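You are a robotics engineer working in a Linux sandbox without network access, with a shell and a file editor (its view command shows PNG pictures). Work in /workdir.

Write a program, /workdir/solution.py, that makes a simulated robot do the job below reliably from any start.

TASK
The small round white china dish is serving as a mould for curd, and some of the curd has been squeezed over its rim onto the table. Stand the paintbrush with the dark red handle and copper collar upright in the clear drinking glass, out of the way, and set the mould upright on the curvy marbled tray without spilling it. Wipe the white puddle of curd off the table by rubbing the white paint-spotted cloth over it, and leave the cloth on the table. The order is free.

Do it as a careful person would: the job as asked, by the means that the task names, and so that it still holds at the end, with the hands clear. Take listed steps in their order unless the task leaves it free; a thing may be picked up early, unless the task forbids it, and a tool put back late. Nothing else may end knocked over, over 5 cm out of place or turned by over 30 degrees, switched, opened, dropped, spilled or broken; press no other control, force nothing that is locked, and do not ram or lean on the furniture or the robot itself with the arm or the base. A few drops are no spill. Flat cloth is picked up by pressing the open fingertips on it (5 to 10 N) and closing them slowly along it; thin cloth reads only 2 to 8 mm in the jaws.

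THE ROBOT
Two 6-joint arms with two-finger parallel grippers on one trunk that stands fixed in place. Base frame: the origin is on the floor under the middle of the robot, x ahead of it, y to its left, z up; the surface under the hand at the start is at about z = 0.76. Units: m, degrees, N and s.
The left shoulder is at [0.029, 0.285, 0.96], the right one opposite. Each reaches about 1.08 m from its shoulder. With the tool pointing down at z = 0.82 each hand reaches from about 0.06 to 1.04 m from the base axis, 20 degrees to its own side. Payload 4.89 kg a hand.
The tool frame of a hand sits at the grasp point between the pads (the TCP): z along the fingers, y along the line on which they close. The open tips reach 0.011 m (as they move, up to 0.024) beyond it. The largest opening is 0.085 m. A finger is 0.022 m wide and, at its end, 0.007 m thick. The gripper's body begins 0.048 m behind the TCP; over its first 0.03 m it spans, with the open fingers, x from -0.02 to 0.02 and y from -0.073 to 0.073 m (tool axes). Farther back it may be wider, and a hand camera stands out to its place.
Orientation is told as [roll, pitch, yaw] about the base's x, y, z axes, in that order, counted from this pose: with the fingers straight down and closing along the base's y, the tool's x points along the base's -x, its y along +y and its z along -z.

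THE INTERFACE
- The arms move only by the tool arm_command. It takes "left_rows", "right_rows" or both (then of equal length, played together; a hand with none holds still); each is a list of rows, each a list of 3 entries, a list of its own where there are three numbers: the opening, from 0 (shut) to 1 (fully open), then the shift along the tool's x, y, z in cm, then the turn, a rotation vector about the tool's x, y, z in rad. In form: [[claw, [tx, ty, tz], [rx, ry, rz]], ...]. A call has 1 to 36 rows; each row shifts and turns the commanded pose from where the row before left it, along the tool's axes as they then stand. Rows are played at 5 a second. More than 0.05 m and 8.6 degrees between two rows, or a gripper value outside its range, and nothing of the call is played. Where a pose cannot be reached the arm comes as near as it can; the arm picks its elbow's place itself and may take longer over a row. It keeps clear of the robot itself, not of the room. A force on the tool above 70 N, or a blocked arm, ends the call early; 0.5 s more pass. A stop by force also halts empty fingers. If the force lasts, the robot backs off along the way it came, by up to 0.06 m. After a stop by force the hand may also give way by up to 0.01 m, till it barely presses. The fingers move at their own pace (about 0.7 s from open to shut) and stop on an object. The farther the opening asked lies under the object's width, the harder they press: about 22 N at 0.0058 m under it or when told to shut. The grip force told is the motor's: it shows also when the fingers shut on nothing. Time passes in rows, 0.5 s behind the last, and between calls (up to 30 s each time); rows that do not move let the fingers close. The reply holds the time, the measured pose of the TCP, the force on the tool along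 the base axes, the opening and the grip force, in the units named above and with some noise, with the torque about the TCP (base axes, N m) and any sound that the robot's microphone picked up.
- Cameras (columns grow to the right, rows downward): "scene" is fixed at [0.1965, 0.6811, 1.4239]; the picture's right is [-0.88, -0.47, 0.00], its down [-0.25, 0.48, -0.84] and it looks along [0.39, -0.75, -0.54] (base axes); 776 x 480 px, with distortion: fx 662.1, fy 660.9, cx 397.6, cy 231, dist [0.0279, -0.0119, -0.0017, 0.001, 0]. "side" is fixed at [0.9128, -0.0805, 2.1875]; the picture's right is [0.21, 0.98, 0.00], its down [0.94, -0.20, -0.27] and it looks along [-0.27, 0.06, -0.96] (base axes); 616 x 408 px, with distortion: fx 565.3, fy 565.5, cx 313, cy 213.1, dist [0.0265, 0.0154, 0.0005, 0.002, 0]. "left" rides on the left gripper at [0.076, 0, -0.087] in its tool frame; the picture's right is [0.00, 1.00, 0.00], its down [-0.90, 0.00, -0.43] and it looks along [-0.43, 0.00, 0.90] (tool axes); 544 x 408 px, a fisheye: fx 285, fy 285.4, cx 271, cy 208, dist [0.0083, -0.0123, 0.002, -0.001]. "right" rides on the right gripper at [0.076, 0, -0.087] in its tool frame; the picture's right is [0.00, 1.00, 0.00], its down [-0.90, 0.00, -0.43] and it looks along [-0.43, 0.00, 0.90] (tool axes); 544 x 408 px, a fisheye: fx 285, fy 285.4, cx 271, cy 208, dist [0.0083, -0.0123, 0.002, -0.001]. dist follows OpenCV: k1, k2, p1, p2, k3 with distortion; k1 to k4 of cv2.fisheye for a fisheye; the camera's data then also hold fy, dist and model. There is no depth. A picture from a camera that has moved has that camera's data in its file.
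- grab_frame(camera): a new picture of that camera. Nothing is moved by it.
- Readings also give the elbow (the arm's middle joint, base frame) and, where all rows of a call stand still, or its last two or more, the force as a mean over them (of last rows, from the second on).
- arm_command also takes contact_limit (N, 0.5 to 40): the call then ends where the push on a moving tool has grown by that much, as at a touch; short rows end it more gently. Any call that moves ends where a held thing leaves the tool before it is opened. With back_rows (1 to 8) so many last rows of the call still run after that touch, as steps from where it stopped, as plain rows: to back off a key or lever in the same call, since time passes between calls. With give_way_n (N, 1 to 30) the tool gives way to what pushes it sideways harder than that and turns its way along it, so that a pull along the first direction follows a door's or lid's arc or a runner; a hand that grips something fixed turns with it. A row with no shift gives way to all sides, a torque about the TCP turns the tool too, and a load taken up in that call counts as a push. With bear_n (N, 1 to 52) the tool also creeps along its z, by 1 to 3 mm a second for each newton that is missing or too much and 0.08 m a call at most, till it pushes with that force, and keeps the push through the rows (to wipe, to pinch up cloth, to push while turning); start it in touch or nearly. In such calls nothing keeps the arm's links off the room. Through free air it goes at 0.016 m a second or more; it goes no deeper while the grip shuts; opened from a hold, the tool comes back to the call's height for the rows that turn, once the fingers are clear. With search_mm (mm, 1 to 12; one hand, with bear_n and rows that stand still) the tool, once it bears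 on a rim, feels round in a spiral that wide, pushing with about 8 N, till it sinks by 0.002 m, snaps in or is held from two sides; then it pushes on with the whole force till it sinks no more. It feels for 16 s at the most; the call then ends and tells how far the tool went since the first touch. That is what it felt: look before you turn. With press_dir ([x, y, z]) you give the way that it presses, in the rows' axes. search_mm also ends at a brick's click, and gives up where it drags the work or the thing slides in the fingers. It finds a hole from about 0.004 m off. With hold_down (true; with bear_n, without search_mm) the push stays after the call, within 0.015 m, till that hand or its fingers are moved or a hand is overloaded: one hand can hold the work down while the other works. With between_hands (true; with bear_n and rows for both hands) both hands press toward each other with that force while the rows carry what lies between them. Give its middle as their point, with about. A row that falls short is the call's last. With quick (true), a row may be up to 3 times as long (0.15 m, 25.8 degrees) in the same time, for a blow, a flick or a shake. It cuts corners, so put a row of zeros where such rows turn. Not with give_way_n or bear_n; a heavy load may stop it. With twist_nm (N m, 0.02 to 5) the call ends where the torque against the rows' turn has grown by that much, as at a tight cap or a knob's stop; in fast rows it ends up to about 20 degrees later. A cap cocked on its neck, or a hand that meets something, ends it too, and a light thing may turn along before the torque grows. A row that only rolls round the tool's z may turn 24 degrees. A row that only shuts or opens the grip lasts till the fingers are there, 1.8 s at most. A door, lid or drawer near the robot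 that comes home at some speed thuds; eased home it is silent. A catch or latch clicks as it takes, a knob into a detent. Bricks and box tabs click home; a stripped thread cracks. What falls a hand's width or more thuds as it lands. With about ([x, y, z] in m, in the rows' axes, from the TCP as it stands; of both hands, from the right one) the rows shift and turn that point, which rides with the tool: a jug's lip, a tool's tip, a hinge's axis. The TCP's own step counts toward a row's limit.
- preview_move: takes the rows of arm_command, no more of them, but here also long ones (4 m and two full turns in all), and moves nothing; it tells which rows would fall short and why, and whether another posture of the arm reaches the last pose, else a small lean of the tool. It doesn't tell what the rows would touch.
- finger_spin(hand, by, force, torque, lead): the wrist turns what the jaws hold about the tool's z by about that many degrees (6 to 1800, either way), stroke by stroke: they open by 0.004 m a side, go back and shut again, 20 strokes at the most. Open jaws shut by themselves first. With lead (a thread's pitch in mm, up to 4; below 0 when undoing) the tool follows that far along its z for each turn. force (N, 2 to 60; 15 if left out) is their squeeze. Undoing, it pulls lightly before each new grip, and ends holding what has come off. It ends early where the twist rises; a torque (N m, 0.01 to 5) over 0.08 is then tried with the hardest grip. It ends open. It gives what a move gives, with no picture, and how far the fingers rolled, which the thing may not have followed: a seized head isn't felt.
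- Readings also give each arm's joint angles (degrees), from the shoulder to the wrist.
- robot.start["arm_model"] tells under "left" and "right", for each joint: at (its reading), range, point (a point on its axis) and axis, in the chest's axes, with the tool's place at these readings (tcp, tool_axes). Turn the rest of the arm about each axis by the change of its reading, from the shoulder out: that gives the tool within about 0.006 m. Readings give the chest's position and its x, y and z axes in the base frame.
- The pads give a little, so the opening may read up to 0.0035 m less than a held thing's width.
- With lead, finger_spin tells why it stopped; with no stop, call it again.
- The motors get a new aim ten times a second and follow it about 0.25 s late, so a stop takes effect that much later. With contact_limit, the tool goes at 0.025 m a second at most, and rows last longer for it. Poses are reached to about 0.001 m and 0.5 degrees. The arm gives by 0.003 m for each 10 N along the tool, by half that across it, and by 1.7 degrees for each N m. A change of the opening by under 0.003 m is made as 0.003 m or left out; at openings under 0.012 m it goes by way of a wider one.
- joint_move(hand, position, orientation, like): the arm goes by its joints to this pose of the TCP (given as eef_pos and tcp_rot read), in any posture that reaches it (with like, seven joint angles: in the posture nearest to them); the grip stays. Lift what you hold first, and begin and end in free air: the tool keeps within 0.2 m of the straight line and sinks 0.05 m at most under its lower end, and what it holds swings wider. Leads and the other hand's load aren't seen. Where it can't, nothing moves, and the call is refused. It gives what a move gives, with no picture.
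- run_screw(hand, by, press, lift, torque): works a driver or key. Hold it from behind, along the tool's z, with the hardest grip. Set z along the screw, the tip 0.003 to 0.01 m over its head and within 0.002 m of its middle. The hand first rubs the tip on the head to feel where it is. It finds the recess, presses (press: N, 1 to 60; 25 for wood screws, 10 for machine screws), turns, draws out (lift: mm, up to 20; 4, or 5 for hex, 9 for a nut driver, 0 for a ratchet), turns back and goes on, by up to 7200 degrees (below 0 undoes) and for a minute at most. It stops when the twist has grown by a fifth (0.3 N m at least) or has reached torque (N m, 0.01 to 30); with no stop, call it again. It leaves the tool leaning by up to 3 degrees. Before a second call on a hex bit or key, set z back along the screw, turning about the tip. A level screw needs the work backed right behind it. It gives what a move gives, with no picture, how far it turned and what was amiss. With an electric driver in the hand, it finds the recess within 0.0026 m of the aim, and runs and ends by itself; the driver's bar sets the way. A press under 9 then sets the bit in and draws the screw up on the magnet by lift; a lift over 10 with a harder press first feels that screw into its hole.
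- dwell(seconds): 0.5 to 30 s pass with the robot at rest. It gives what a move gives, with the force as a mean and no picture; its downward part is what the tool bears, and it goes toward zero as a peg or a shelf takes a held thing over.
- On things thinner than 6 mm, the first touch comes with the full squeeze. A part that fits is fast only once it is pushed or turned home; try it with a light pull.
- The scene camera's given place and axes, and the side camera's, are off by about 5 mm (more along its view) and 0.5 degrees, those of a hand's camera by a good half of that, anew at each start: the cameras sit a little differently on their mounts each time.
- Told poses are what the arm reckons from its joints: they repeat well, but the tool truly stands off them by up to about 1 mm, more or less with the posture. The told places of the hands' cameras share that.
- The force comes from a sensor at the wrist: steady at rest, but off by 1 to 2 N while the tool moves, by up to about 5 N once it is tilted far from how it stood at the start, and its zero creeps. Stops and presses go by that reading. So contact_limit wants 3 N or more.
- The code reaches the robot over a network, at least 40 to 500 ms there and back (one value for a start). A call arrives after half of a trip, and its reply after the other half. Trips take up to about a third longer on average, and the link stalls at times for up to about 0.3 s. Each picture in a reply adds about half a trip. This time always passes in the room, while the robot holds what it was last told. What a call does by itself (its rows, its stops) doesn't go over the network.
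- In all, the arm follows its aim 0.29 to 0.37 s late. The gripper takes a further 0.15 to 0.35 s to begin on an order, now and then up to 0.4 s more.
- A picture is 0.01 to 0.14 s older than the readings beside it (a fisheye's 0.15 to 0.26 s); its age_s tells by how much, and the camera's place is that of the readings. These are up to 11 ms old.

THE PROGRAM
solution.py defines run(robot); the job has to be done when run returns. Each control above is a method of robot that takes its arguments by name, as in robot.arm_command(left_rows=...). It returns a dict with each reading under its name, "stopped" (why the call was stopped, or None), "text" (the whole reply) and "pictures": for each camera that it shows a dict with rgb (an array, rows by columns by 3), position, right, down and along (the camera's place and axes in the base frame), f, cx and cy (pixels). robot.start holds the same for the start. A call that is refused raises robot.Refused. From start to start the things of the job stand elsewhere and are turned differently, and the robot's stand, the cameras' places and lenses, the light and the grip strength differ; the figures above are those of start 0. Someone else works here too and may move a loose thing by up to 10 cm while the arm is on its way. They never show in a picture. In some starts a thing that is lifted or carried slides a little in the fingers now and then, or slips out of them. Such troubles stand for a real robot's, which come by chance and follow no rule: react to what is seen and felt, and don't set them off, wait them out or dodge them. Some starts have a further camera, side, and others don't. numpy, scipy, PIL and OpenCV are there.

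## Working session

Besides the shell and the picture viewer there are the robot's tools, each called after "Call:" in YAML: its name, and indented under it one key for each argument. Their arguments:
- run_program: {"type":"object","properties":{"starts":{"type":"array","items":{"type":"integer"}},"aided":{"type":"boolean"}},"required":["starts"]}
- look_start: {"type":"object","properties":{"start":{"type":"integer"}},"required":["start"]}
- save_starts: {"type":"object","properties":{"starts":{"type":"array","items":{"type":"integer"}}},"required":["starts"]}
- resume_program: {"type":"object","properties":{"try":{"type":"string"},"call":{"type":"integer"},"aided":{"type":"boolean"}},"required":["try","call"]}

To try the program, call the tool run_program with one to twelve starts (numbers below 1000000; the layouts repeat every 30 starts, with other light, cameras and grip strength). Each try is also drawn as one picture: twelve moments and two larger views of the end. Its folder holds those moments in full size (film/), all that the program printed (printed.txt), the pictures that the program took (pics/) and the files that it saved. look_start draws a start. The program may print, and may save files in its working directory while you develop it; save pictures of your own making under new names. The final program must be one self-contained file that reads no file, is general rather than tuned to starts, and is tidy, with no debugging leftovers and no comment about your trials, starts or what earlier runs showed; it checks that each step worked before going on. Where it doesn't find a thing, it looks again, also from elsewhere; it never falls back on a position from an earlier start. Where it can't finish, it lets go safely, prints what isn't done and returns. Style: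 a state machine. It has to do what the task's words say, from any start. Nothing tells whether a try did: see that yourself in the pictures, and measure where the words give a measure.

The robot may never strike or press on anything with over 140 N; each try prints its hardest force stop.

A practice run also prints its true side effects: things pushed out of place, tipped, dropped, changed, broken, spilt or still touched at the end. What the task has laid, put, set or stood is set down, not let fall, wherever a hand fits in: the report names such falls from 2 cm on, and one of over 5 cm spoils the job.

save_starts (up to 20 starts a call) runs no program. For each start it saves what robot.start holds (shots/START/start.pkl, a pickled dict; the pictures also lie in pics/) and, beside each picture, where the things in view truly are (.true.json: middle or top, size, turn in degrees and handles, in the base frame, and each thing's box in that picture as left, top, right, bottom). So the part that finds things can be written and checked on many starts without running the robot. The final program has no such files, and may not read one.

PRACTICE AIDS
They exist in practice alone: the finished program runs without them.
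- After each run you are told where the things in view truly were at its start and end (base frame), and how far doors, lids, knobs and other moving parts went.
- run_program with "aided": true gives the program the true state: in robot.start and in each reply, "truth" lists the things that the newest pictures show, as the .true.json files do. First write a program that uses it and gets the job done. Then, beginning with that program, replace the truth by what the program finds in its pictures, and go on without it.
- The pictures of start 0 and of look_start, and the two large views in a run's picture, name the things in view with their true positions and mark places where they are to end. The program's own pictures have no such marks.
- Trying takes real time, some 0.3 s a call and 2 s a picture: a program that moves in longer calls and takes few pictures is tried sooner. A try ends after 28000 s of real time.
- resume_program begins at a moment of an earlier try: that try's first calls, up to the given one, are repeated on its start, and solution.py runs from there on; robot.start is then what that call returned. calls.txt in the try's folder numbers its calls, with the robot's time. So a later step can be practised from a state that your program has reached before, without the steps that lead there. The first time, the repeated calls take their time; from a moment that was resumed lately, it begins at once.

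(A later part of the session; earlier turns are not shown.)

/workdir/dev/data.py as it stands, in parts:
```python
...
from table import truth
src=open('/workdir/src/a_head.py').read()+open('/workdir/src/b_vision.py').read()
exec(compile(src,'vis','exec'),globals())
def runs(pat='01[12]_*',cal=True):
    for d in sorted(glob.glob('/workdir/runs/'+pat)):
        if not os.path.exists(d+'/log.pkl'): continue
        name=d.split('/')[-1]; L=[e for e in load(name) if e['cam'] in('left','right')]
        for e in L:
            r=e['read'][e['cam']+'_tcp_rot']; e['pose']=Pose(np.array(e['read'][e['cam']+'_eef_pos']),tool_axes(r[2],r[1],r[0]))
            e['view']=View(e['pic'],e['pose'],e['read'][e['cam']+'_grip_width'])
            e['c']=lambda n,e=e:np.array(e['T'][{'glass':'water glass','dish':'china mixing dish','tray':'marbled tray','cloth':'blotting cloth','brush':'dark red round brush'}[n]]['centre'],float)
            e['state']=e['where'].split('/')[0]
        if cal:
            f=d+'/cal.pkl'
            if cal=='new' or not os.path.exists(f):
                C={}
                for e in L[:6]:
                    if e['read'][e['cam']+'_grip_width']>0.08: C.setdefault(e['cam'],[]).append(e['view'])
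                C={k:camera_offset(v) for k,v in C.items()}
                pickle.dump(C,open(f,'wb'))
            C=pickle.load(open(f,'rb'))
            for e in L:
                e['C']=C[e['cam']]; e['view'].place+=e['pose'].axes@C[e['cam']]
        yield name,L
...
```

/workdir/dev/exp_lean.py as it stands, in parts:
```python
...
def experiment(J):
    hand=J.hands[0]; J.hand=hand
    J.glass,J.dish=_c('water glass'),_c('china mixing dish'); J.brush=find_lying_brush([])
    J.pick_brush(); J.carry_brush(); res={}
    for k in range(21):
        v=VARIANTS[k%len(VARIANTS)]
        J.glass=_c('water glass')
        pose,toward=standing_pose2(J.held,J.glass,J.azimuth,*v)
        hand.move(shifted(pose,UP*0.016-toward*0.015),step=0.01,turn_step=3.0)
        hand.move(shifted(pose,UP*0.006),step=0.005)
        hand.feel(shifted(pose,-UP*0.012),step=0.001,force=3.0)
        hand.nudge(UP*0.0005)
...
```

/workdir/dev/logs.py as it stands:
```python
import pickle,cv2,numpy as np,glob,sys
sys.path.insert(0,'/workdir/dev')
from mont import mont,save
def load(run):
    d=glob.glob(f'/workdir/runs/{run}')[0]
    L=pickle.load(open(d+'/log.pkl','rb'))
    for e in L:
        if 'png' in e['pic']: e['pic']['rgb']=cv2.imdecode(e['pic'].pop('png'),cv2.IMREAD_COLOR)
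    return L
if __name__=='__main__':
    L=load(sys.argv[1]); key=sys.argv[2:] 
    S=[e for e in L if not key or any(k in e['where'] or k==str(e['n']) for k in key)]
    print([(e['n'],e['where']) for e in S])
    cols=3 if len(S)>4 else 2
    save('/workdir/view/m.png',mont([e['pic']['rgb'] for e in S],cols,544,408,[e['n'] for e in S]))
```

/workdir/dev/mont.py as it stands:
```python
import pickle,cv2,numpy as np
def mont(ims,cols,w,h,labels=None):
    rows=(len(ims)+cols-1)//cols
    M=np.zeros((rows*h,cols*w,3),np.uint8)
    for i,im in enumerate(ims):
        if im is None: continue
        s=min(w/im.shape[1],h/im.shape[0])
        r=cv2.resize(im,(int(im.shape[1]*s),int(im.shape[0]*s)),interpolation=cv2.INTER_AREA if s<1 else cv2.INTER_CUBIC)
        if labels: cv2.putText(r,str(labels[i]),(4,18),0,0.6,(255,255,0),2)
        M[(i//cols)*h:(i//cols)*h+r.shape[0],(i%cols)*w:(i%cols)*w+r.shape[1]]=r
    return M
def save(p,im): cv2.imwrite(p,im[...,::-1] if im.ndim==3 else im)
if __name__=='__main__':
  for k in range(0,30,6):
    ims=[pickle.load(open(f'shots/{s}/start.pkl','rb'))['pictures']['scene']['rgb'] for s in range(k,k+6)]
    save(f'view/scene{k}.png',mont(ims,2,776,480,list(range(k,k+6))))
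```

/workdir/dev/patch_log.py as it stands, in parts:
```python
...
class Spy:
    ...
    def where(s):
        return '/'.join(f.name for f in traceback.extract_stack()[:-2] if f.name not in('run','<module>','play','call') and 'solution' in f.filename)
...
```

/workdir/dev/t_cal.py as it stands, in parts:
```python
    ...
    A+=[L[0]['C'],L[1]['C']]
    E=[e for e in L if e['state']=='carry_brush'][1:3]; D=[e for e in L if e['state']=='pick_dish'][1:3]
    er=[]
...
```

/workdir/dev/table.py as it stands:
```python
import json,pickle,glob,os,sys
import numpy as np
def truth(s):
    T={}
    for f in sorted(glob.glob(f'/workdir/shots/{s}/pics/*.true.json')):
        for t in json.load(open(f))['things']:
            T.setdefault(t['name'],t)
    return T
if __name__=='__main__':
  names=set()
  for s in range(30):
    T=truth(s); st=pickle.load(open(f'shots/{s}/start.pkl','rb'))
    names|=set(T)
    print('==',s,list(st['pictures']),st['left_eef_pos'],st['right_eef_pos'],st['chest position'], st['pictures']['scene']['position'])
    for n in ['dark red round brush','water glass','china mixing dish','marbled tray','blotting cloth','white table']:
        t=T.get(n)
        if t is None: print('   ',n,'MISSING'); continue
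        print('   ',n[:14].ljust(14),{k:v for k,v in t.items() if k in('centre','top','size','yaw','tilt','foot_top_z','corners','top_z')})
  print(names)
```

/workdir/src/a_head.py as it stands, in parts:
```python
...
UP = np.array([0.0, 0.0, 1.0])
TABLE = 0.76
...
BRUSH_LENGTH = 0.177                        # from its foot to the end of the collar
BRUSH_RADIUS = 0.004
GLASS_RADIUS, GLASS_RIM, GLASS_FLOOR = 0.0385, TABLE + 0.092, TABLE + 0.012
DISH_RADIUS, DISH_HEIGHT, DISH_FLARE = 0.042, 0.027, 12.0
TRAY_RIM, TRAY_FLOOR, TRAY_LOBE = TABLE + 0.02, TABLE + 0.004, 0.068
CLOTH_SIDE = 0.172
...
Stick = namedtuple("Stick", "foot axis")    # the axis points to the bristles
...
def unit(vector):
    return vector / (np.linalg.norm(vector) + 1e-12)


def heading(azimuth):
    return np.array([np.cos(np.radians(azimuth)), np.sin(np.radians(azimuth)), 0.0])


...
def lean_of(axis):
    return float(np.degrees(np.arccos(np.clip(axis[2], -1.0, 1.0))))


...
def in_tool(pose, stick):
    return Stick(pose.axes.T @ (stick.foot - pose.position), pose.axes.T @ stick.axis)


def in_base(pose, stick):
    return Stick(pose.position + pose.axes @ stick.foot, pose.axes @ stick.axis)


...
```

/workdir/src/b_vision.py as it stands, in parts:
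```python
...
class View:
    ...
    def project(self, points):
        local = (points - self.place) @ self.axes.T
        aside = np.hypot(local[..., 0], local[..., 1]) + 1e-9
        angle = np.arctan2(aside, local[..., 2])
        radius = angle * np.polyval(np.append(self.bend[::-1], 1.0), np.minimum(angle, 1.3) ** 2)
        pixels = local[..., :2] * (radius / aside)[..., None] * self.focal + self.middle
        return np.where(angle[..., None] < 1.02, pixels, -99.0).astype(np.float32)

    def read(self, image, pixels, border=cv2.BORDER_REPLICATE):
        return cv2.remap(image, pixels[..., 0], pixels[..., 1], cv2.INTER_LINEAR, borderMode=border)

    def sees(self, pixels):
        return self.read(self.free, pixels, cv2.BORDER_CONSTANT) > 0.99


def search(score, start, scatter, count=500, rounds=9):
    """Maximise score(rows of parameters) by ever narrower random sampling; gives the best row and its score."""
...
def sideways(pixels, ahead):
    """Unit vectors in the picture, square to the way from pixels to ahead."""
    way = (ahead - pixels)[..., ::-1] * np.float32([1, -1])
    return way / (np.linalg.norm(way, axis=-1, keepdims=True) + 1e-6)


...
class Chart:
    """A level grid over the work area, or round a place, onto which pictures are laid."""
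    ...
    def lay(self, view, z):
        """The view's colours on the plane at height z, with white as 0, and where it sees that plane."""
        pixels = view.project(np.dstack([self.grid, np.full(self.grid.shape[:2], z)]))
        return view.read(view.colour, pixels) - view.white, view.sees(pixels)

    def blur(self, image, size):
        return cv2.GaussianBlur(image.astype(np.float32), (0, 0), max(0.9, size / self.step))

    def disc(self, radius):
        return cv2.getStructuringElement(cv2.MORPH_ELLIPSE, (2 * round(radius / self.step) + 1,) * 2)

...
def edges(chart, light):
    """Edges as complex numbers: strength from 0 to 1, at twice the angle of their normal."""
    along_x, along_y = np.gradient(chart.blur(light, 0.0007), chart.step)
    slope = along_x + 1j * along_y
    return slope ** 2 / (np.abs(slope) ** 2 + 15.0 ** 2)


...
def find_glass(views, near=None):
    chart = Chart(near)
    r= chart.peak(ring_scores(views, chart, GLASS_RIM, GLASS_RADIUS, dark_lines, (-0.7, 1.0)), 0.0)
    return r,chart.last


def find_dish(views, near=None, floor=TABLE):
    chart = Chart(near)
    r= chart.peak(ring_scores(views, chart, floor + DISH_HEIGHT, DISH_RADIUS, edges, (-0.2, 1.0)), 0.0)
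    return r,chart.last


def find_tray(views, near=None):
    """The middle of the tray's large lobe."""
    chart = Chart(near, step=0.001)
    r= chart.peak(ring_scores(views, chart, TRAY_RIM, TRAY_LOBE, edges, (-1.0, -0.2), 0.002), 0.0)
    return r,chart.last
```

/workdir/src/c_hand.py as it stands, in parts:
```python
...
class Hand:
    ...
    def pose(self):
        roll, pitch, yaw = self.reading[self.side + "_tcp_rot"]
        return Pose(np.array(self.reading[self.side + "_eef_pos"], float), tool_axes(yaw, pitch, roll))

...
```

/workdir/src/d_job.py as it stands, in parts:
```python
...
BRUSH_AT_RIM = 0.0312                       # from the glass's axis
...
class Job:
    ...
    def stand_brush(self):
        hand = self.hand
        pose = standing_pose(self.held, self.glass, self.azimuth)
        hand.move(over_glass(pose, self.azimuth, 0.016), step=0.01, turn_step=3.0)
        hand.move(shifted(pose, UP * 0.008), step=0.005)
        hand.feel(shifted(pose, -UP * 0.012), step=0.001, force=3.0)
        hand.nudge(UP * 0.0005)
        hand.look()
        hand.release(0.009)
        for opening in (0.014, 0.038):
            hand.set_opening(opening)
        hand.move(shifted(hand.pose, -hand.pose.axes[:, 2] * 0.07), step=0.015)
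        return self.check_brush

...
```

View /workdir/view/m.png

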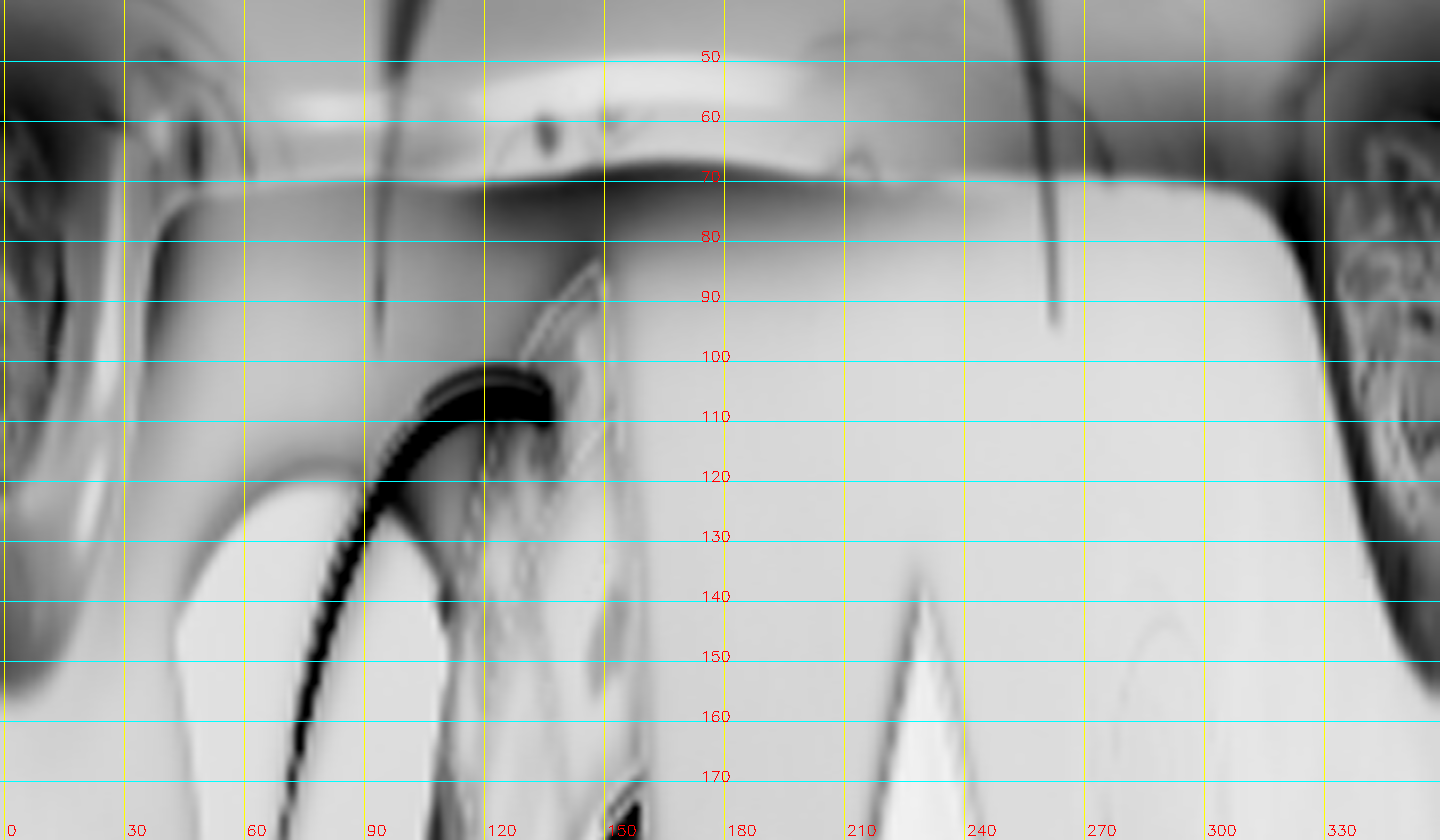

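```bash
cd /workdir; python3 - <<'E'
s=open('src/b_vision.py').read()
s=s.replace('''    along_x, along_y = np.gradient(chart.blur(light, 0.0007), chart.step)
''','''    along_x, along_y = np.gradient(chart.blur(light, 0.0007) - chart.blur(light, 0.003), chart.step)
''')
s=s.replace("(-1.0, -0.2), 0.002)","(-1.0, -0.1), 0.0018)")
open('src/b_vision.py','w').write(s)
E
sed -i 's/TABLE + 0.004, 0.068/TABLE + 0.004, 0.0695/' src/a_head.py
cat > dev/t_ring.py <<'E'
import sys,time; sys.path.insert(0,'dev')
from data import *
def f(r,c): return '%+3.0f %+3.0f %.2f/%.2f'%(*np.clip((r[0]-c)[:2]*1000,-99,99),*r[1])
for name,L in runs():
    V=[e['view'] for e in L[:4]]; c=L[3]['c']; t=time.time()
    o=name[-2:]+' G '+f(find_glass(V),c('glass'))+' D '+f(find_dish(V),c('dish'))+' T '+f(find_tray(V),c('tray')-[0.046,0,0])
    E=[e for e in L if e['state']=='pick_dish']
    o+=' |t '+f(find_tray([E[0]['view']],c('tray')),c('tray')-[0.046,0,0])
    o+=' |d '+' '.join(f(find_dish([e['view']],e['c']('dish')),e['c']('dish')) for e in E[1:3])
    E=[e for e in L if e['state']=='carry_dish']
    if len(E)>4 and name[-2:]!='30':
        o+=' |t '+f(find_tray([E[3]['view']],c('tray')),c('tray')-[0.046,0,0])
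        o+=' |d '+f(find_dish([E[4]['view']],E[4]['c']('dish'),TRAY_FLOOR),E[4]['c']('dish'))
    print(o)
E
python3 dev/t_ring.py
```

```text
31 G  -3  -2 0.81/0.32 D  -2  -1 0.67/0.41 T +99 -99 0.36/0.32 |t  +1  +0 0.48/0.24 |d  -2  +2 0.77/0.20  -1  +2 0.69/0.25 |t  +2  +1 0.55/0.29 |d  -2  +2 0.87/0.32
34 G  -1  -1 0.48/0.33 D  -3  -2 0.57/0.33 T -99 -99 0.31/0.31 |t  +2  +0 0.48/0.23 |d  -1  +0 0.75/0.26  +3  +0 0.63/0.24 |t  +1  +0 0.60/0.31 |d  -2  +1 0.86/0.36
30 G  -0  -1 0.69/0.34 D  -2  -1 0.67/0.24 T +99 -99 0.31/0.31 |t  +1  +0 0.49/0.24 |d  -3  -1 0.77/0.19  +2  -0 0.74/0.26
32 G  -3  +0 0.79/0.36 D  -3  +2 0.70/0.27 T  +0  -0 0.32/0.29 |t  +3  +1 0.47/0.23 |d  -1  +3 0.78/0.25  -0  +2 0.74/0.23 |t  +3  +0 0.58/0.27 |d  -1  +3 0.85/0.33
33 G  -3  -1 0.71/0.42 D  -1  +1 0.72/0.28 T -99 -99 0.35/0.32 |t  +3  +1 0.49/0.24 |d  -1  +2 0.75/0.25  -0  +1 0.74/0.22 |t  +3  +1 0.60/0.28 |d  -1  +2 0.86/0.31
35 G  -2  +0 0.77/0.36 D  -0  +0 0.74/0.34 T -99 -99 0.33/0.33 |t  +2  +0 0.48/0.23 |d  +0  +1 0.76/0.30  -3  +3 0.70/0.33 |t  +3  +1 0.54/0.29 |d  -1  +3 0.88/0.33
36 G  -3  -0 0.75/0.39 D  -4  +1 0.68/0.32 T  +0  -2 0.34/0.32 |t  +2  +0 0.47/0.22 |d  -2  +2 0.83/0.42  -0  +1 0.74/0.25 |t  +2  +0 0.53/0.31 |d  -2  +2 0.86/0.32
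37 G  -1  +0 0.85/0.41 D  -3  +2 0.56/0.30 T  -3  +0 0.33/0.33 |t  +0  +1 0.47/0.23 |d  -1  +3 0.74/0.23  -1  +3 0.65/0.25 |t  +1  +2 0.55/0.31 |d  -2  +3 0.87/0.30
38 G  -3  -0 0.77/0.41 D  -2  -1 0.69/0.29 T  -3  -2 0.34/0.32 |t  +2  +0 0.49/0.23 |d  -0  +3 0.77/0.48  +1  +0 0.78/0.19 |t  +2  +2 0.51/0.27 |d  -1  +3 0.87/0.29
39 G  -2  +2 0.47/0.34 D  -3  +1 0.55/0.24 T  +1  -1 0.33/0.31 |t  +1  +1 0.47/0.24 |d  -1  +3 0.74/0.50  -0  +1 0.71/0.19 |t  +3  +2 0.59/0.25 |d  -2  +3 0.85/0.30
40 G  -2  -3 0.82/0.37 D  -4  -5 0.72/0.30 T  +1  -5 0.32/0.30 |t  +1  +0 0.48/0.24 |d  -1  +2 0.81/0.53  -2  +4 0.78/0.32 |t  +2  +1 0.62/0.29 |d  -3  +2 0.84/0.30
41 G  -2  -4 0.60/0.34 D  -2  -4 0.73/0.31 T  +3  -6 0.31/0.28 |t  +4  -1 0.48/0.24 |d  +2  -3 0.75/0.32  +1  -1 0.71/0.24 |t  +3  +0 0.56/0.31 |d  -1  +0 0.87/0.32
42 G  -0  -0 0.58/0.36 D  -3  -2 0.52/0.26 T  -1  -3 0.30/0.25 |t  +1  +0 0.47/0.23 |d  -2  +2 0.74/0.18  -1  +2 0.69/0.26
43 G  -1  -2 0.75/0.35 D  -2  -1 0.58/0.29 T -99 -99 0.31/0.30 |t  +2  +0 0.48/0.23 |d  -0  +2 0.77/0.36  -4  +3 0.70/0.17 |t  +1  +1 0.53/0.32 |d  -2  +1 0.85/0.25
```

```bash
cd /workdir; python3 - <<'E'
s=open('src/b_vision.py').read()
s=s.replace('''        """The view's colours on the plane at height z, with white as 0, and where it sees that plane."""
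        pixels = view.project(np.dstack([self.grid, np.full(self.grid.shape[:2], z)]))
        return view.read(view.colour, pixels) - view.white, view.sees(pixels)
''','''        """The view's colours on the plane at height z, with white as 0, and how sharply it sees each place."""
        points = np.dstack([self.grid, np.full(self.grid.shape[:2], z)])
        pixels = view.project(points)
        sharpness = 0.4 ** 2 * (view.place[2] - z) / np.linalg.norm(points - view.place, axis=2) ** 3
        return view.read(view.colour, pixels) - view.white, view.sees(pixels) * np.minimum(sharpness, 1.0) ** 2
''')
s+='''

def brush_scores(views, feet, axes):
    """How well brushes fit the pictures: a dark handle that ends at the foot, and then a copper collar."""
    along = np.concatenate([[-0.009, -0.006, -0.003], np.linspace(0.002, 0.14, 20), np.linspace(0.15, 0.172, 5)])
    radius = np.interp(along, [0.0, 0.03, 0.11, 0.145, 0.177], [0.0014, 0.0025, BRUSH_RADIUS, 0.0032, 0.0024])
    parts = np.array([along < 0, (along > 0) & (along < 0.145), along > 0.145], float).T
    points = feet[:, None] + along[:, None] * axes[:, None]
    total, weight = 0.0, 0.3
    for view in views:
        pixels = view.project(points)
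        across = sideways(pixels, view.project(points + 0.002 * axes[:, None]))
        half = (radius * view.focal[0] / np.linalg.norm(points - view.place, axis=2))[..., None].astype(np.float32)
        inside, beside = ([view.read(view.colour, pixels + side * across * reach) for side in (-1, 1)]
                          for reach in (0.55 * half, half + 2.0))
        steps = np.stack(beside) - np.stack(inside)
        darker = np.tanh(steps.mean(axis=3) / 0.5)
        redder = np.tanh((steps[..., 2] - steps[..., 0]) / 0.35)
        fit = np.where(along < 0.145, darker, redder)
        seen = view.sees(pixels)
        total += ((fit.min(axis=0) + fit.mean(axis=0)) / 2 * seen) @ parts
        weight += seen @ parts
    beyond, handle, collar = (total / weight).T
    return 0.5 * handle + 0.4 * np.minimum(collar, handle + 0.1) - 0.1 * np.abs(beyond)


def stick_axes(azimuths, slopes):
    azimuths, slopes = np.radians(azimuths), np.radians(slopes)
    return np.column_stack([np.cos(azimuths) * np.cos(slopes), np.sin(azimuths) * np.cos(slopes), np.sin(slopes)])


def copper_spots(views, chart, z):
    """Small places that are redder than what lies round them."""
    spots = []
    for view in views:
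        colour, seen = chart.lay(view, z)
        red = chart.blur(colour[..., 0] - colour[..., 2], 0.002)
        red = cv2.morphologyEx(red, cv2.MORPH_TOPHAT, chart.disc(0.008)) * (seen > 0.1)
        peaks = np.argwhere((red == cv2.dilate(red, chart.disc(0.008))) & (red > 0.12))
        spots += [chart.grid[tuple(peak)] for peak in sorted(peaks, key=lambda peak: -red[tuple(peak)])[:25]]
    return spots


def find_lying_brush(views, near=None):
    def score(rows):
        axes = stick_axes(rows[:, 3], rows[:, 4])
        feet = rows[:, :3] - 0.16 * axes
        low = np.minimum(feet[:, 2], rows[:, 2])
        odd = np.maximum(TABLE + 0.002 - low, 0) + np.maximum(low - TRAY_RIM - 0.003, 0)
        return brush_scores(views, feet, axes) - 20.0 * odd - 0.002 * np.abs(rows[:, 4])

    chart = Chart(None if near is None else near.foot + near.axis * 0.16, 0.2, 0.0015)
    guesses = []
    for z in (TABLE + 0.003, TRAY_RIM + 0.002):
        for x, y in copper_spots(views, chart, z):
            rows = np.array([[x, y, z, azimuth, 0.0] for azimuth in np.arange(0.0, 360.0, 1.5)])
            scores = score(rows)
            guesses.append((scores.max(), rows[np.argmax(scores)]))
    guesses.sort(key=lambda guess: -guess[0])
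    fits = [search(score, row, [0.004, 0.004, 0.004, 1.5, 1.5]) for _, row in guesses[:5]]
    row, fit = max(fits, key=lambda fit: fit[1], default=(None, 0.0))
    axis = stick_axes(row[3:4], row[4:])[0]
    return Stick(row[:3] - 0.16 * axis, axis), sorted([round(f[1],2) for f in fits])


def find_held_brush(view, held):
    """The brush in tool axes; it lies between the pads, but may have slid or turned there."""
    def sticks(rows):
        grip = held.foot - held.axis * (held.foot @ held.axis)
        normal = np.cross(held.axis, [0.0, 1.0, 0.0])
        axes = held.axis + np.outer(rows[:, 3], normal) + np.outer(rows[:, 4], [0.0, 1.0, 0.0])
        axes /= np.linalg.norm(axes, axis=1, keepdims=True)
        grips = grip * [1, 0, 1] + np.outer(rows[:, 1], normal) + np.outer(rows[:, 2], [0.0, 1.0, 0.0])
        return grips + axes * (held.foot @ held.axis + rows[:, :1]), axes

    def score(rows):
        feet, axes = sticks(rows)
        change = np.abs(rows) @ [0.5, 3.0, 1.0, 0.15, 0.3]
        return brush_scores([view], view.pose.position + feet @ view.pose.axes.T, axes @ view.pose.axes.T) - change

    row, fit = search(score, np.zeros(5), [0.008, 0.001, 0.001, 0.06, 0.015], count=1200)
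    return Stick(*(part[0] for part in sticks(row[None]))), fit


def find_standing_brush(views, glass):
    def sticks(rows):
        feet = np.column_stack([glass[:2] + rows[:, :2], np.full(len(rows), GLASS_FLOOR + 0.001)])
        axes = np.column_stack([rows[:, 2:] - rows[:, :2], np.full(len(rows), GLASS_RIM - GLASS_FLOOR)])
        return feet, axes / np.linalg.norm(axes, axis=1, keepdims=True)

    def score(rows):
        outside = np.maximum(np.hypot(rows[:, 0], rows[:, 1]) - GLASS_RADIUS + 0.005, 0.0)
        off_rim = np.maximum(np.abs(np.hypot(rows[:, 2], rows[:, 3]) - BRUSH_AT_RIM) - 0.003, 0.0)
        return brush_scores(views, *sticks(rows)) - 30.0 * (outside + off_rim)

    feet = [(x, y) for x, y in product(np.arange(-0.03, 0.031, 0.005), repeat=2) if np.hypot(x, y) < 0.032]
    rows = np.array([[*foot, *heading(azimuth)[:2] * BRUSH_AT_RIM] for foot in feet for azimuth in range(0, 360, 4)])
    row, fit = search(score, rows[np.argsort(-score(rows))[:30]], [0.003] * 4, count=800)
    return Stick(*(part[0] for part in sticks(row[None]))), fit
'''
open('src/b_vision.py','w').write(s)
E
sed -i 's/^BRUSH_RADIUS = 0.004/BRUSH_RADIUS = 0.004\nBRUSH_AT_RIM = 0.0325                       # from the glass'"'"'s axis, where it leans on the rim/' src/a_head.py
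cat > dev/t_brush.py <<'E'
import sys,time; sys.path.insert(0,'dev')
from data import *
def tb(e):
    c=e['c']('brush'); tl=e['T']['dark red round brush'].get('tilt')
    for t in e['tufts']:
        if abs(np.linalg.norm(t-c)-0.094)<0.002 and abs(lean_of(unit(t-c))-tl)<3: u=unit(t-c); return Stick(c-u*0.0885,u)
    return Stick(c,None)
def f(b,t):
    if t.axis is None: return str(np.round((b.foot+b.axis*0.0885-t.foot)*1000).astype(int))+'?'
    return '%s %.0f'%(np.clip(np.round((b.foot+b.axis*0.1-t.foot-t.axis*0.1)*1000),-99,99).astype(int),np.degrees(np.arccos(min(1,b.axis@t.axis))))
for name,L in runs():
    V=[e['view'] for e in L[:4]]; t=time.time(); T=tb(L[3]) 
    b,s=find_lying_brush(V); o='%s %s %s %.0fs'%(name[-2:],f(b,T),[float(x) for x in s[::2]],time.time()-t)
    E=[e for e in L if e['state']=='pick_brush']
    for vs in ([0],[0,1],[0,2]):
        b,s=find_lying_brush([E[k]['view'] for k in vs],b); o+=' | %s %.2f'%(f(b,tb(E[0])),s[-1])
    held=in_tool(E[3]['pose']._replace(position=E[3]['pose'].position-UP*0.05),b)
    for e in [E[3],[e for e in L if e['state']=='carry_brush'][2]]:
        held,s=find_held_brush(e['view'],held); o+=' H %s %.2f'%(f(in_base(e['pose'],held),tb(e)),s)
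    C=[e for e in L if e['state']=='check_brush']
    for k in range(0,min(4,len(C)),2):
        b,s=find_standing_brush([e['view'] for e in C[k:k+2]],C[k]['c']('glass')); o+=' S%d %s %.2f'%(C[k]['T']['dark red round brush']['tilt'],f(b,tb(C[k+1])),s)
    print(o.replace('  ',' ').replace('[ ','['))
E
python3 dev/t_brush.py; python3 dev/t_ring.py | cut -c1-70
```

```text
31 [-1 -1 -3]? [0.49, 0.52, 0.73] 2s | [1 -3 -13] 2 0.75 | [0 -4 -7] 0 0.71 | [1 -4 -15] 2 0.72 H [1 -22 -17]? 0.45 H [16 -5 -10]? 0.48 S38 [0 0 -1]? 0.54 S38 [-1 1 0]? 0.41
34 [-1 -2 0]? [0.43, 0.48, 0.65] 2s | [2 -4 -10] 1 0.70 | [1 -4 -8] 0 0.69 | [1 -4 -6] 0 0.71 H [1 -6 -7]? 0.46 H [8 -2 -13]? 0.41 S38 [2 0 -1]? 0.50
30 [-1 -2 2]? [0.32, 0.41, 0.63] 2s | [1 -3 -10] 1 0.72 | [1 -4 -7] 0 0.69 | [1 0 -4] 2 0.71 H [0 0 -4]? 0.47 H [2 -3 1]? 0.47 S39 [1 -2 -1]? 0.50 S38 [1 1 -1]? 0.37
32 [-2 0 0]? [0.4, 0.52, 0.6] 2s | [1 -3 -11] 0 0.73 | [0 -3 -6] 0 0.71 | [0 -3 -8] 0 0.72 H [0 -7 -8]? 0.46 H [7 -3 1]? 0.44 S7 [-2 1 1]? 0.74
33 [-1 0 3]? [0.33, 0.5, 0.62] 2s | [1 -4 -7] 1 0.73 | [1 -4 -7] 0 0.73 | [1 -3 -8] 1 0.73 H [1 -5 -7]? 0.47 H [8 -5 -11]? 0.41 S6 [-2 0 1]? 0.59
35 [0 -3 2]? [0.46, 0.55, 0.67] 2s | [1 -2 -9] 0 0.71 | [1 -4 -8] 0 0.70 | [1 -3 -7] 2 0.69 H [1 -5 -7]? 0.46 H [6 -5 -2]? 0.46 S39 [1 -2 0]? 0.49 S5 [0 0 0] 1 0.72
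36 [-1 -1 -1]? [0.47, 0.66, 0.67] 2s | [1 -3 -13] 2 0.72 | [0 -4 -8] 0 0.69 | [0 -3 -3] 0 0.71 H [0 -4 -3]? 0.47 H [4 -4 -1]? 0.43 S6 [0 1 1]? 0.58
37 [-1 -1 -2]? [0.44, 0.59, 0.59] 2s | [0 -3 -8] 0 0.67 | [0 -3 -8] 0 0.65 | [0 -3 -7] 0 0.67 H [0 -9 -7]? 0.44 H [8 -2 -10]? 0.46 S38 [2 1 -1]? 0.54 S14 [-1 2 0]? 0.66
38 [-2 0 -1]? [0.35, 0.55, 0.65] 2s | [0 -3 -10] 0 0.71 | [1 -4 -8] 1 0.68 | [1 -5 -9] 1 0.68 H [0 -11 -10]? 0.46 H [8 -4 -7]? 0.47 S5 [-3 0 0]? 0.75
39 [-2 2 0]? [0.46, 0.61, 0.61] 2s | [0 -2 -9] 0 0.68 | [0 -4 -7] 0 0.66 | [0 -4 -6] 1 0.68 H [1 -7 -7]? 0.45 H [5 -4 -4]? 0.46 S38 [0 -1 -2]? 0.59
40 [0 -3 -1]? [0.41, 0.45, 0.65] 2s | [0 -2 -11] 1 0.71 | [1 -4 -9] 0 0.67 | [0 -5 -7] 1 0.69 H [0 -9 -7]? 0.46 H [9 -4 -5]? 0.46 S5 [1 -1 0]? 0.74
41 [-1 -4 2]? [0.32, 0.43, 0.65] 2s | [2 -4 -10] 0 0.76 | [2 -7 -12] 0 0.72 | [1 -5 -6] 0 0.74 H [1 -9 -6]? 0.46 H [4 -4 7]? 0.45 S5 [-1 -1 1]? 0.76
42 [0 -1 -2]? [0.33, 0.33, 0.52] 1s | [1 -3 -12] 2 0.67 | [1 -4 -9] 1 0.64 | [1 -3 -8] 3 0.67 H [1 -5 -7]? 0.44 H [7 -4 -5]? 0.44 S7 [0 0 0]? 0.58
43 [-2 -3 2]? [0.27, 0.31, 0.51] 2s | [1 -1 -9] 2 0.67 | [0 -4 -5] 0 0.67 | [0 -3 -4] 0 0.69 H [1 -7 -4]? 0.45 H [6 -3 -3]? 0.47 S6 [1 -1 1]? 0.73
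31 G  -3  -0 0.85/0.36 D  -1  -1 0.72/0.37 T  +0  -2 0.43/0.31 |t  +1 
34 G -99 -99 0.30/0.25 D  -3  -2 0.68/0.29 T  +3  -2 0.44/0.26 |t  +2 
30 G  -2  -1 0.64/0.38 D  -1  -1 0.68/0.21 T  +3  -4 0.44/0.31 |t  +1 
32 G  -3  +0 0.63/0.30 D  -3  +0 0.77/0.32 T  +2  -0 0.42/0.30 |t  +3 
33 G  -3  -1 0.77/0.31 D  -3  +1 0.77/0.44 T  +3  -0 0.42/0.32 |t  +3 
35 G  -2  +0 0.82/0.28 D  -0  -1 0.77/0.31 T  +4  -0 0.46/0.26 |t  +2 
36 G  -3  -0 0.81/0.30 D  -4  +1 0.58/0.48 T  +2  -2 0.42/0.31 |t  +2 
37 G  -2  +0 0.63/0.27 D  -1  +2 0.68/0.40 T  +0  +0 0.42/0.28 |t  +0 
38 G  -2  -0 0.82/0.31 D  -1  -1 0.76/0.35 T  -1  -2 0.42/0.31 |t  +2 
39 G  -2  +1 0.72/0.27 D  -3  +2 0.63/0.38 T  +1  -1 0.39/0.29 |t  +1 
40 G  -2  -3 0.85/0.34 D  -2  -2 0.83/0.32 T  +3  -2 0.46/0.27 |t  +1 
41 G  -2  -4 0.68/0.29 D  -2  -4 0.75/0.27 T  +4  -3 0.44/0.27 |t  +4 
42 G  -0  -2 0.68/0.32 D  -3  -2 0.62/0.35 T  +0  -0 0.41/0.28 |t  +1 
43 G  -1  -2 0.79/0.32 D  -2  -1 0.58/0.29 T  +3  -2 0.44/0.27 |t  +2 
```

```bash
cd /workdir; python3 - <<'E'
import sys; sys.path.insert(0,'dev')
from data import *
rows=[]
for k in (0,1,2):
  acc=[]
  for name,L in runs():
    e=[e for e in L if e['state']=='pick_brush'][k]; c=e['c']('brush')
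    t=min(e['tufts'],key=lambda t:np.linalg.norm(t-c)); u=unit(t-c); n=unit(np.cross(u,e['view'].place-c))
    s=np.arange(-0.105,0.115,0.00025); w=np.arange(-0.012,0.012,0.00025)
    P=c+s[None,:,None]*u+w[:,None,None]*n; px=e['view'].project(P)
    acc.append(e['view'].read(e['pic']['rgb'],px).astype(float))
  rows.append(np.mean(acc,0)); print(np.round(u,3),np.linalg.norm(t-c))
im=cv2.resize(np.uint8(np.vstack(rows)),None,fx=1.8,fy=1.8,interpolation=cv2.INTER_CUBIC)
for m in range(-100,111,10):
    x=int((m+105)*4*1.8); cv2.line(im,(x,0),(x,12),(255,0,0),1); cv2.line(im,(x,165),(x,180),(255,0,0),1); cv2.putText(im,str(m),(x-10,26),0,0.45,(255,0,0),1)
save('view/m.png',im)
M=rows[1].mean(2)
for m in range(-90,105,10):
    col=M[:,int((m+105)*4)]; bg=(col[:15].mean()+col[-15:].mean())/2; h=(bg+col.min())/2
    print(m,round((col<h).sum()*0.125,1),end=' | ')
E
```

```text
[0.032 0.999 0.   ] 0.09404786015641185
[0.032 0.999 0.   ] 0.09404786015641185Traceback (most recent call last):
  File "<stdin>", line 8, in <module>
ValueError: min() iterable argument is empty
```

View /workdir/view/m.png

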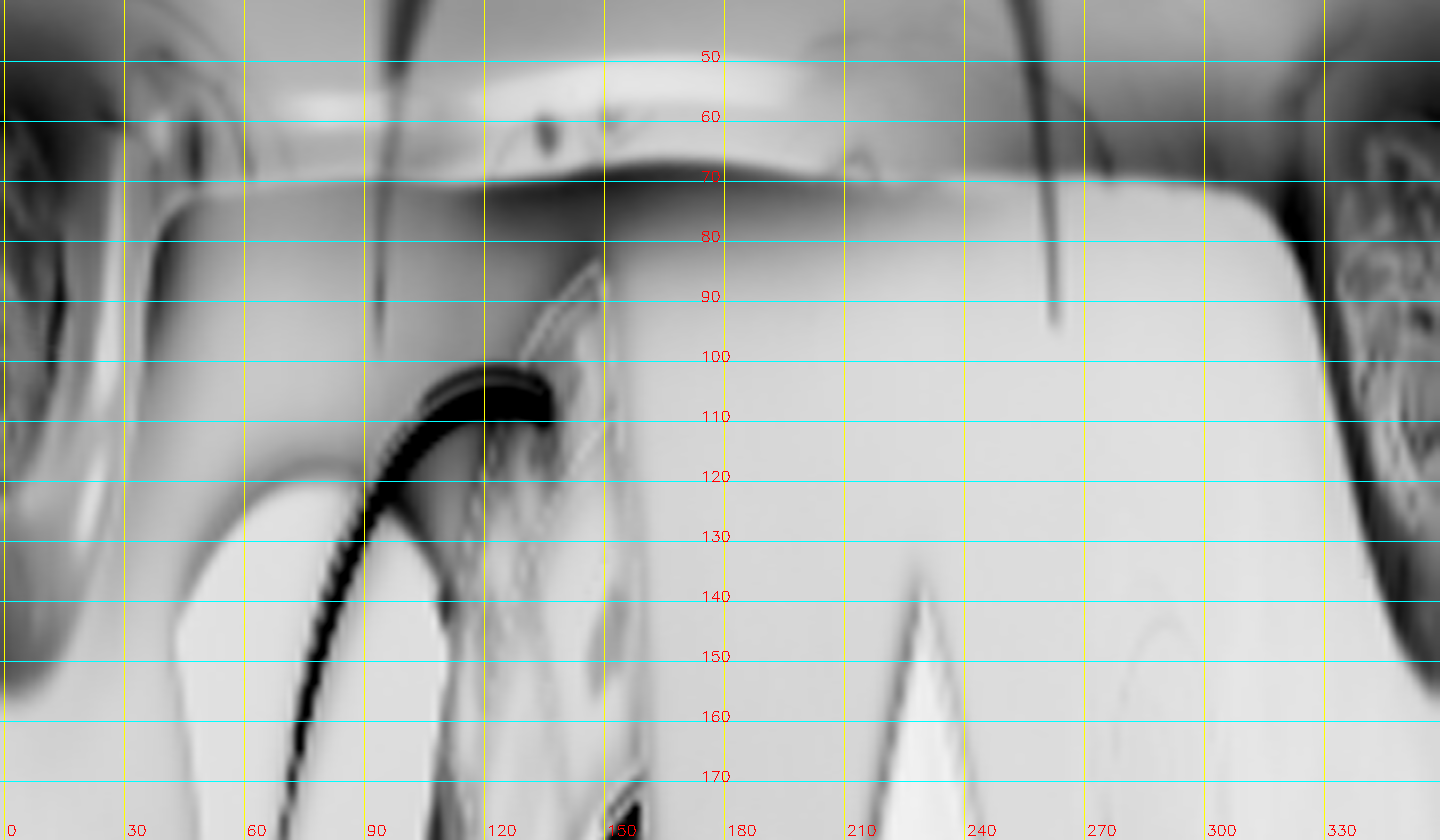

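```bash
cd /workdir; python3 - <<'E'
import sys; sys.path.insert(0,'dev')
from data import *
rows=[]
for k in (0,1,2):
  acc=[]
  for name,L in runs():
    e=[e for e in L if e['state']=='pick_brush'][k]; c=e['c']('brush')
    u=unit(np.array([0.032,0.999,0])); n=unit(np.cross(u,e['view'].place-c))
    s=np.arange(-0.105,0.115,0.00025); w=np.arange(-0.012,0.012,0.00025)
    P=c+s[None,:,None]*u+w[:,None,None]*n; px=e['view'].project(P)
    acc.append(e['view'].read(e['pic']['rgb'],px).astype(float))
  rows.append(np.mean(acc,0))
im=cv2.resize(np.uint8(np.vstack(rows)),None,fx=1.5,fy=1.2,interpolation=cv2.INTER_CUBIC)
for m in range(-100,111,10):
    x=int((m+105)*4*1.5); cv2.line(im,(x,0),(x,12),(255,0,0),1); cv2.line(im,(x,108),(x,122),(255,0,0),1); cv2.line(im,(x,223),(x,237),(255,0,0),1); cv2.putText(im,str(m),(x-10,26),0,0.45,(255,0,0),1)
save('view/m.png',im)
M=rows[1].mean(2)
for m in range(-90,105,10):
    col=M[:,int((m+105)*4)]; bg=(col[:15].mean()+col[-15:].mean())/2; h=(bg+col.min())/2
    print(m,round((col<h).sum()*0.125,1),end=' | ')
E
```

```text
-90 1.6 | -80 1.9 | -70 2.0 | -60 2.1 | -50 1.6 | -40 1.9 | -30 2.1 | -20 2.9 | -10 2.6 | 0 2.6 | 10 2.9 | 20 2.9 | 30 3.0 | 40 3.1 | 50 3.2 | 60 2.4 | 70 3.2 | 80 1.2 | 90 1.8 | 100 0.9 | 
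```

View /workdir/view/m.png

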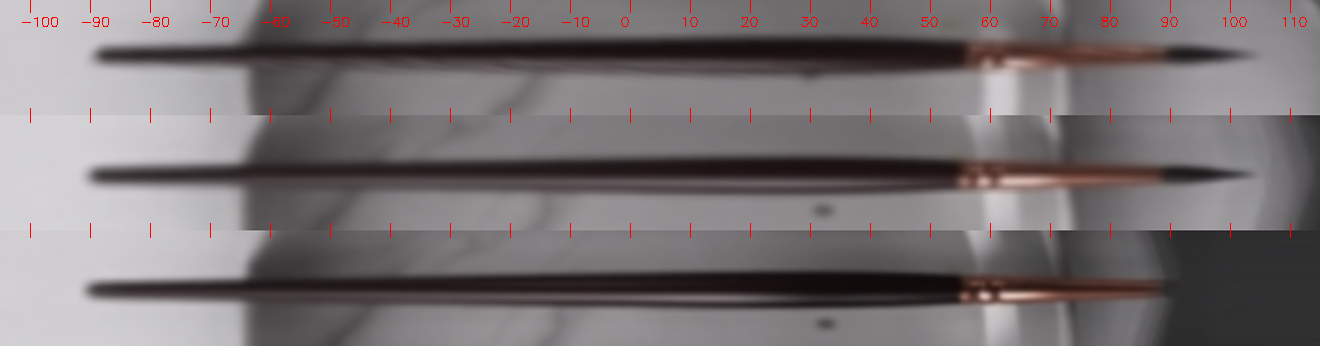

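```bash
cd /workdir; python3 - <<'E'
s=open('src/b_vision.py').read()
a=s.index('def brush_scores'); b=s.index('def stick_axes')
s=s[:a]+'''def brush_scores(views, feet, axes):
    """How well brushes fit the pictures: a dark handle that ends at the foot, a copper collar, dark bristles."""
    pieces = ([-7, -4, -1.5], np.linspace(1, 137, 20), np.linspace(146, 176, 8), [140, 143, 180, 183])
    along = np.concatenate(pieces) / 1000.0
    parts = np.repeat(np.eye(len(pieces)), [len(piece) for piece in pieces], axis=0)
    radius = np.interp(along, [0.0, 0.06, 0.115, 0.145, 0.18], [0.0015, 0.003, BRUSH_RADIUS, 0.0032, 0.0018])
    points = feet[:, None] + along[:, None] * axes[:, None]
    total, weight = 0.0, 0.3
    for view in views:
        pixels = view.project(points)
        across = sideways(pixels, view.project(points + 0.002 * axes[:, None]))
        half = (radius * view.focal[0] / np.linalg.norm(points - view.place, axis=2))[..., None].astype(np.float32)
        inside, beside = (np.stack([view.read(view.colour, pixels + side * across * reach) for side in (-1, 1)])
                          for reach in (0.5 * half, half + 1.5))
        darker = np.tanh((beside.mean(axis=3) - inside.mean(axis=3).min(axis=0)) / 0.6)
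        redder = np.tanh(((inside.mean(axis=0) - beside) @ np.float32([1, 0, -1])) / 0.35)
        fit = np.where(along < 0.139, darker, redder)
        seen = view.sees(pixels)
        total += ((fit.min(axis=0) + fit.mean(axis=0)) / 2 * seen) @ parts
        weight += seen @ parts
    beyond, handle, collar, past_collar = (total / weight).T
    return 0.55 * handle + 0.45 * np.minimum(collar, handle + 0.1) - 0.08 * (np.abs(beyond) + np.abs(past_collar))


'''+s[b:]
open('src/b_vision.py','w').write(s)
s=open('dev/t_brush.py').read()
s=s.replace("abs(lean_of(unit(t-c))-tl)<3","(tl is None or abs(lean_of(unit(t-c))-tl)<3)").replace("b.axis*0.0885","b.axis*0.0893").replace("c-u*0.0885","c-u*0.0893")
open('dev/t_brush.py','w').write(s)
E
python3 dev/t_brush.py
```

```text
31 [-1 -1 -2]? [0.61, 0.67, 0.8] 2s | [-2 0 1] 0 0.87 | [0 0 -4] 3 0.82 | [0 0 -4] 3 0.82 H [0 -1 -4]? 0.52 H [3 -1 7]? 0.52 S38 [-1 0 -1]? 0.62 S38 [0 1 0]? 0.50
34 [-1 -1 1]? [0.5, 0.61, 0.72] 2s | [0 0 0] 0 0.83 | [1 0 -3] 1 0.81 | [0 0 0] 1 0.83 H [0 -1 -1]? 0.52 H [3 0 -6]? 0.46 S38 [1 0 -1]? 0.57
30 [0 -1 2]? [0.4, 0.52, 0.69] 2s | [-1 0 1] 0 0.85 | [0 0 -2] 2 0.84 | [0 0 -1] 2 0.83 H [-1 0 -2]? 0.53 H [1 -2 1]? 0.50 S39 [1 -1 0]? 0.56 S38 [0 4 0]? 0.44
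32 [-2 2 2]? [0.49, 0.63, 0.67] 2s | [-1 1 -1] 0 0.85 | [0 1 -2] 1 0.83 | [0 1 -2] 1 0.84 H [-1 1 -2]? 0.53 H [1 -1 7]? 0.48 S7 [-2 1 2]? 0.77
33 [-1 0 3]? [0.47, 0.64, 0.71] 2s | [0 1 0] 0 0.85 | [1 1 -2] 1 0.84 | [0 0 0] 1 0.84 H [0 1 0]? 0.53 H [1 -1 0]? 0.46 S6 [-1 0 2]? 0.66
35 [1 0 0]? [0.57, 0.65, 0.75] 2s | [0 0 0] 0 0.85 | [1 1 -3] 2 0.82 | [0 1 -2] 2 0.82 H [0 0 -2]? 0.52 H [3 -2 -3]? 0.50 S39 [1 -2 1]? 0.54 S5 [-1 1 1] 1 0.79
36 [-1 0 0]? [0.57, 0.74, 0.74] 2s | [-1 0 0] 0 0.85 | [0 0 -3] 2 0.84 | [0 0 0] 1 0.85 H [-1 1 0]? 0.53 H [2 -2 3]? 0.47 S6 [-1 1 2]? 0.62
37 [-1 1 0]? [0.51, 0.64, 0.64] 2s | [-1 2 1] 0 0.80 | [0 1 -5] 1 0.78 | [0 0 -3] 1 0.80 H [-1 -3 -3]? 0.52 H [4 0 -4]? 0.51 S38 [2 1 -1]? 0.62 S14 [-1 3 1]? 0.73
38 [-2 0 -1]? [0.42, 0.64, 0.72] 2s | [-1 0 0] 0 0.85 | [0 -2 -7] 1 0.82 | [0 0 -5] 3 0.80 H [0 -2 -6]? 0.52 H [6 -3 -10]? 0.50 S5 [1 -1 1]? 0.81
39 [-1 1 1]? [0.55, 0.67, 0.67] 2s | [0 0 -2] 0 0.80 | [0 0 -2] 2 0.78 | [0 0 -2] 2 0.79 H [0 0 -3]? 0.52 H [-1 1 10]? 0.48 S38 [-1 0 0]? 0.68
40 [0 -3 -2]? [0.51, 0.54, 0.72] 2s | [-1 1 0] 0 0.84 | [0 0 -7] 3 0.79 | [0 0 -4] 3 0.80 H [-1 0 -3]? 0.52 H [3 -1 6]? 0.49 S5 [3 -2 1]? 0.80
41 [0 -3 0]? [0.45, 0.56, 0.74] 2s | [0 -1 0] 0 0.87 | [1 -1 -3] 2 0.85 | [1 0 0] 1 0.87 H [0 1 0]? 0.53 H [0 -1 12]? 0.49 S5 [-1 -1 2]? 0.81
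42 [0 0 -4]? [0.34, 0.39, 0.61] 2s | [-1 0 0] 0 0.82 | [0 0 -5] 2 0.79 | [0 0 -4] 2 0.80 H [0 -1 -4]? 0.52 H [4 -2 5]? 0.48 S7 [-2 1 2]? 0.63
43 [-2 -2 1]? [0.3, 0.43, 0.6] 2s | [0 0 0] 0 0.83 | [0 0 0] 1 0.83 | [0 0 0] 0 0.84 H [0 -1 0]? 0.52 H [1 -1 2]? 0.51 S6 [4 -1 2]? 0.81
```

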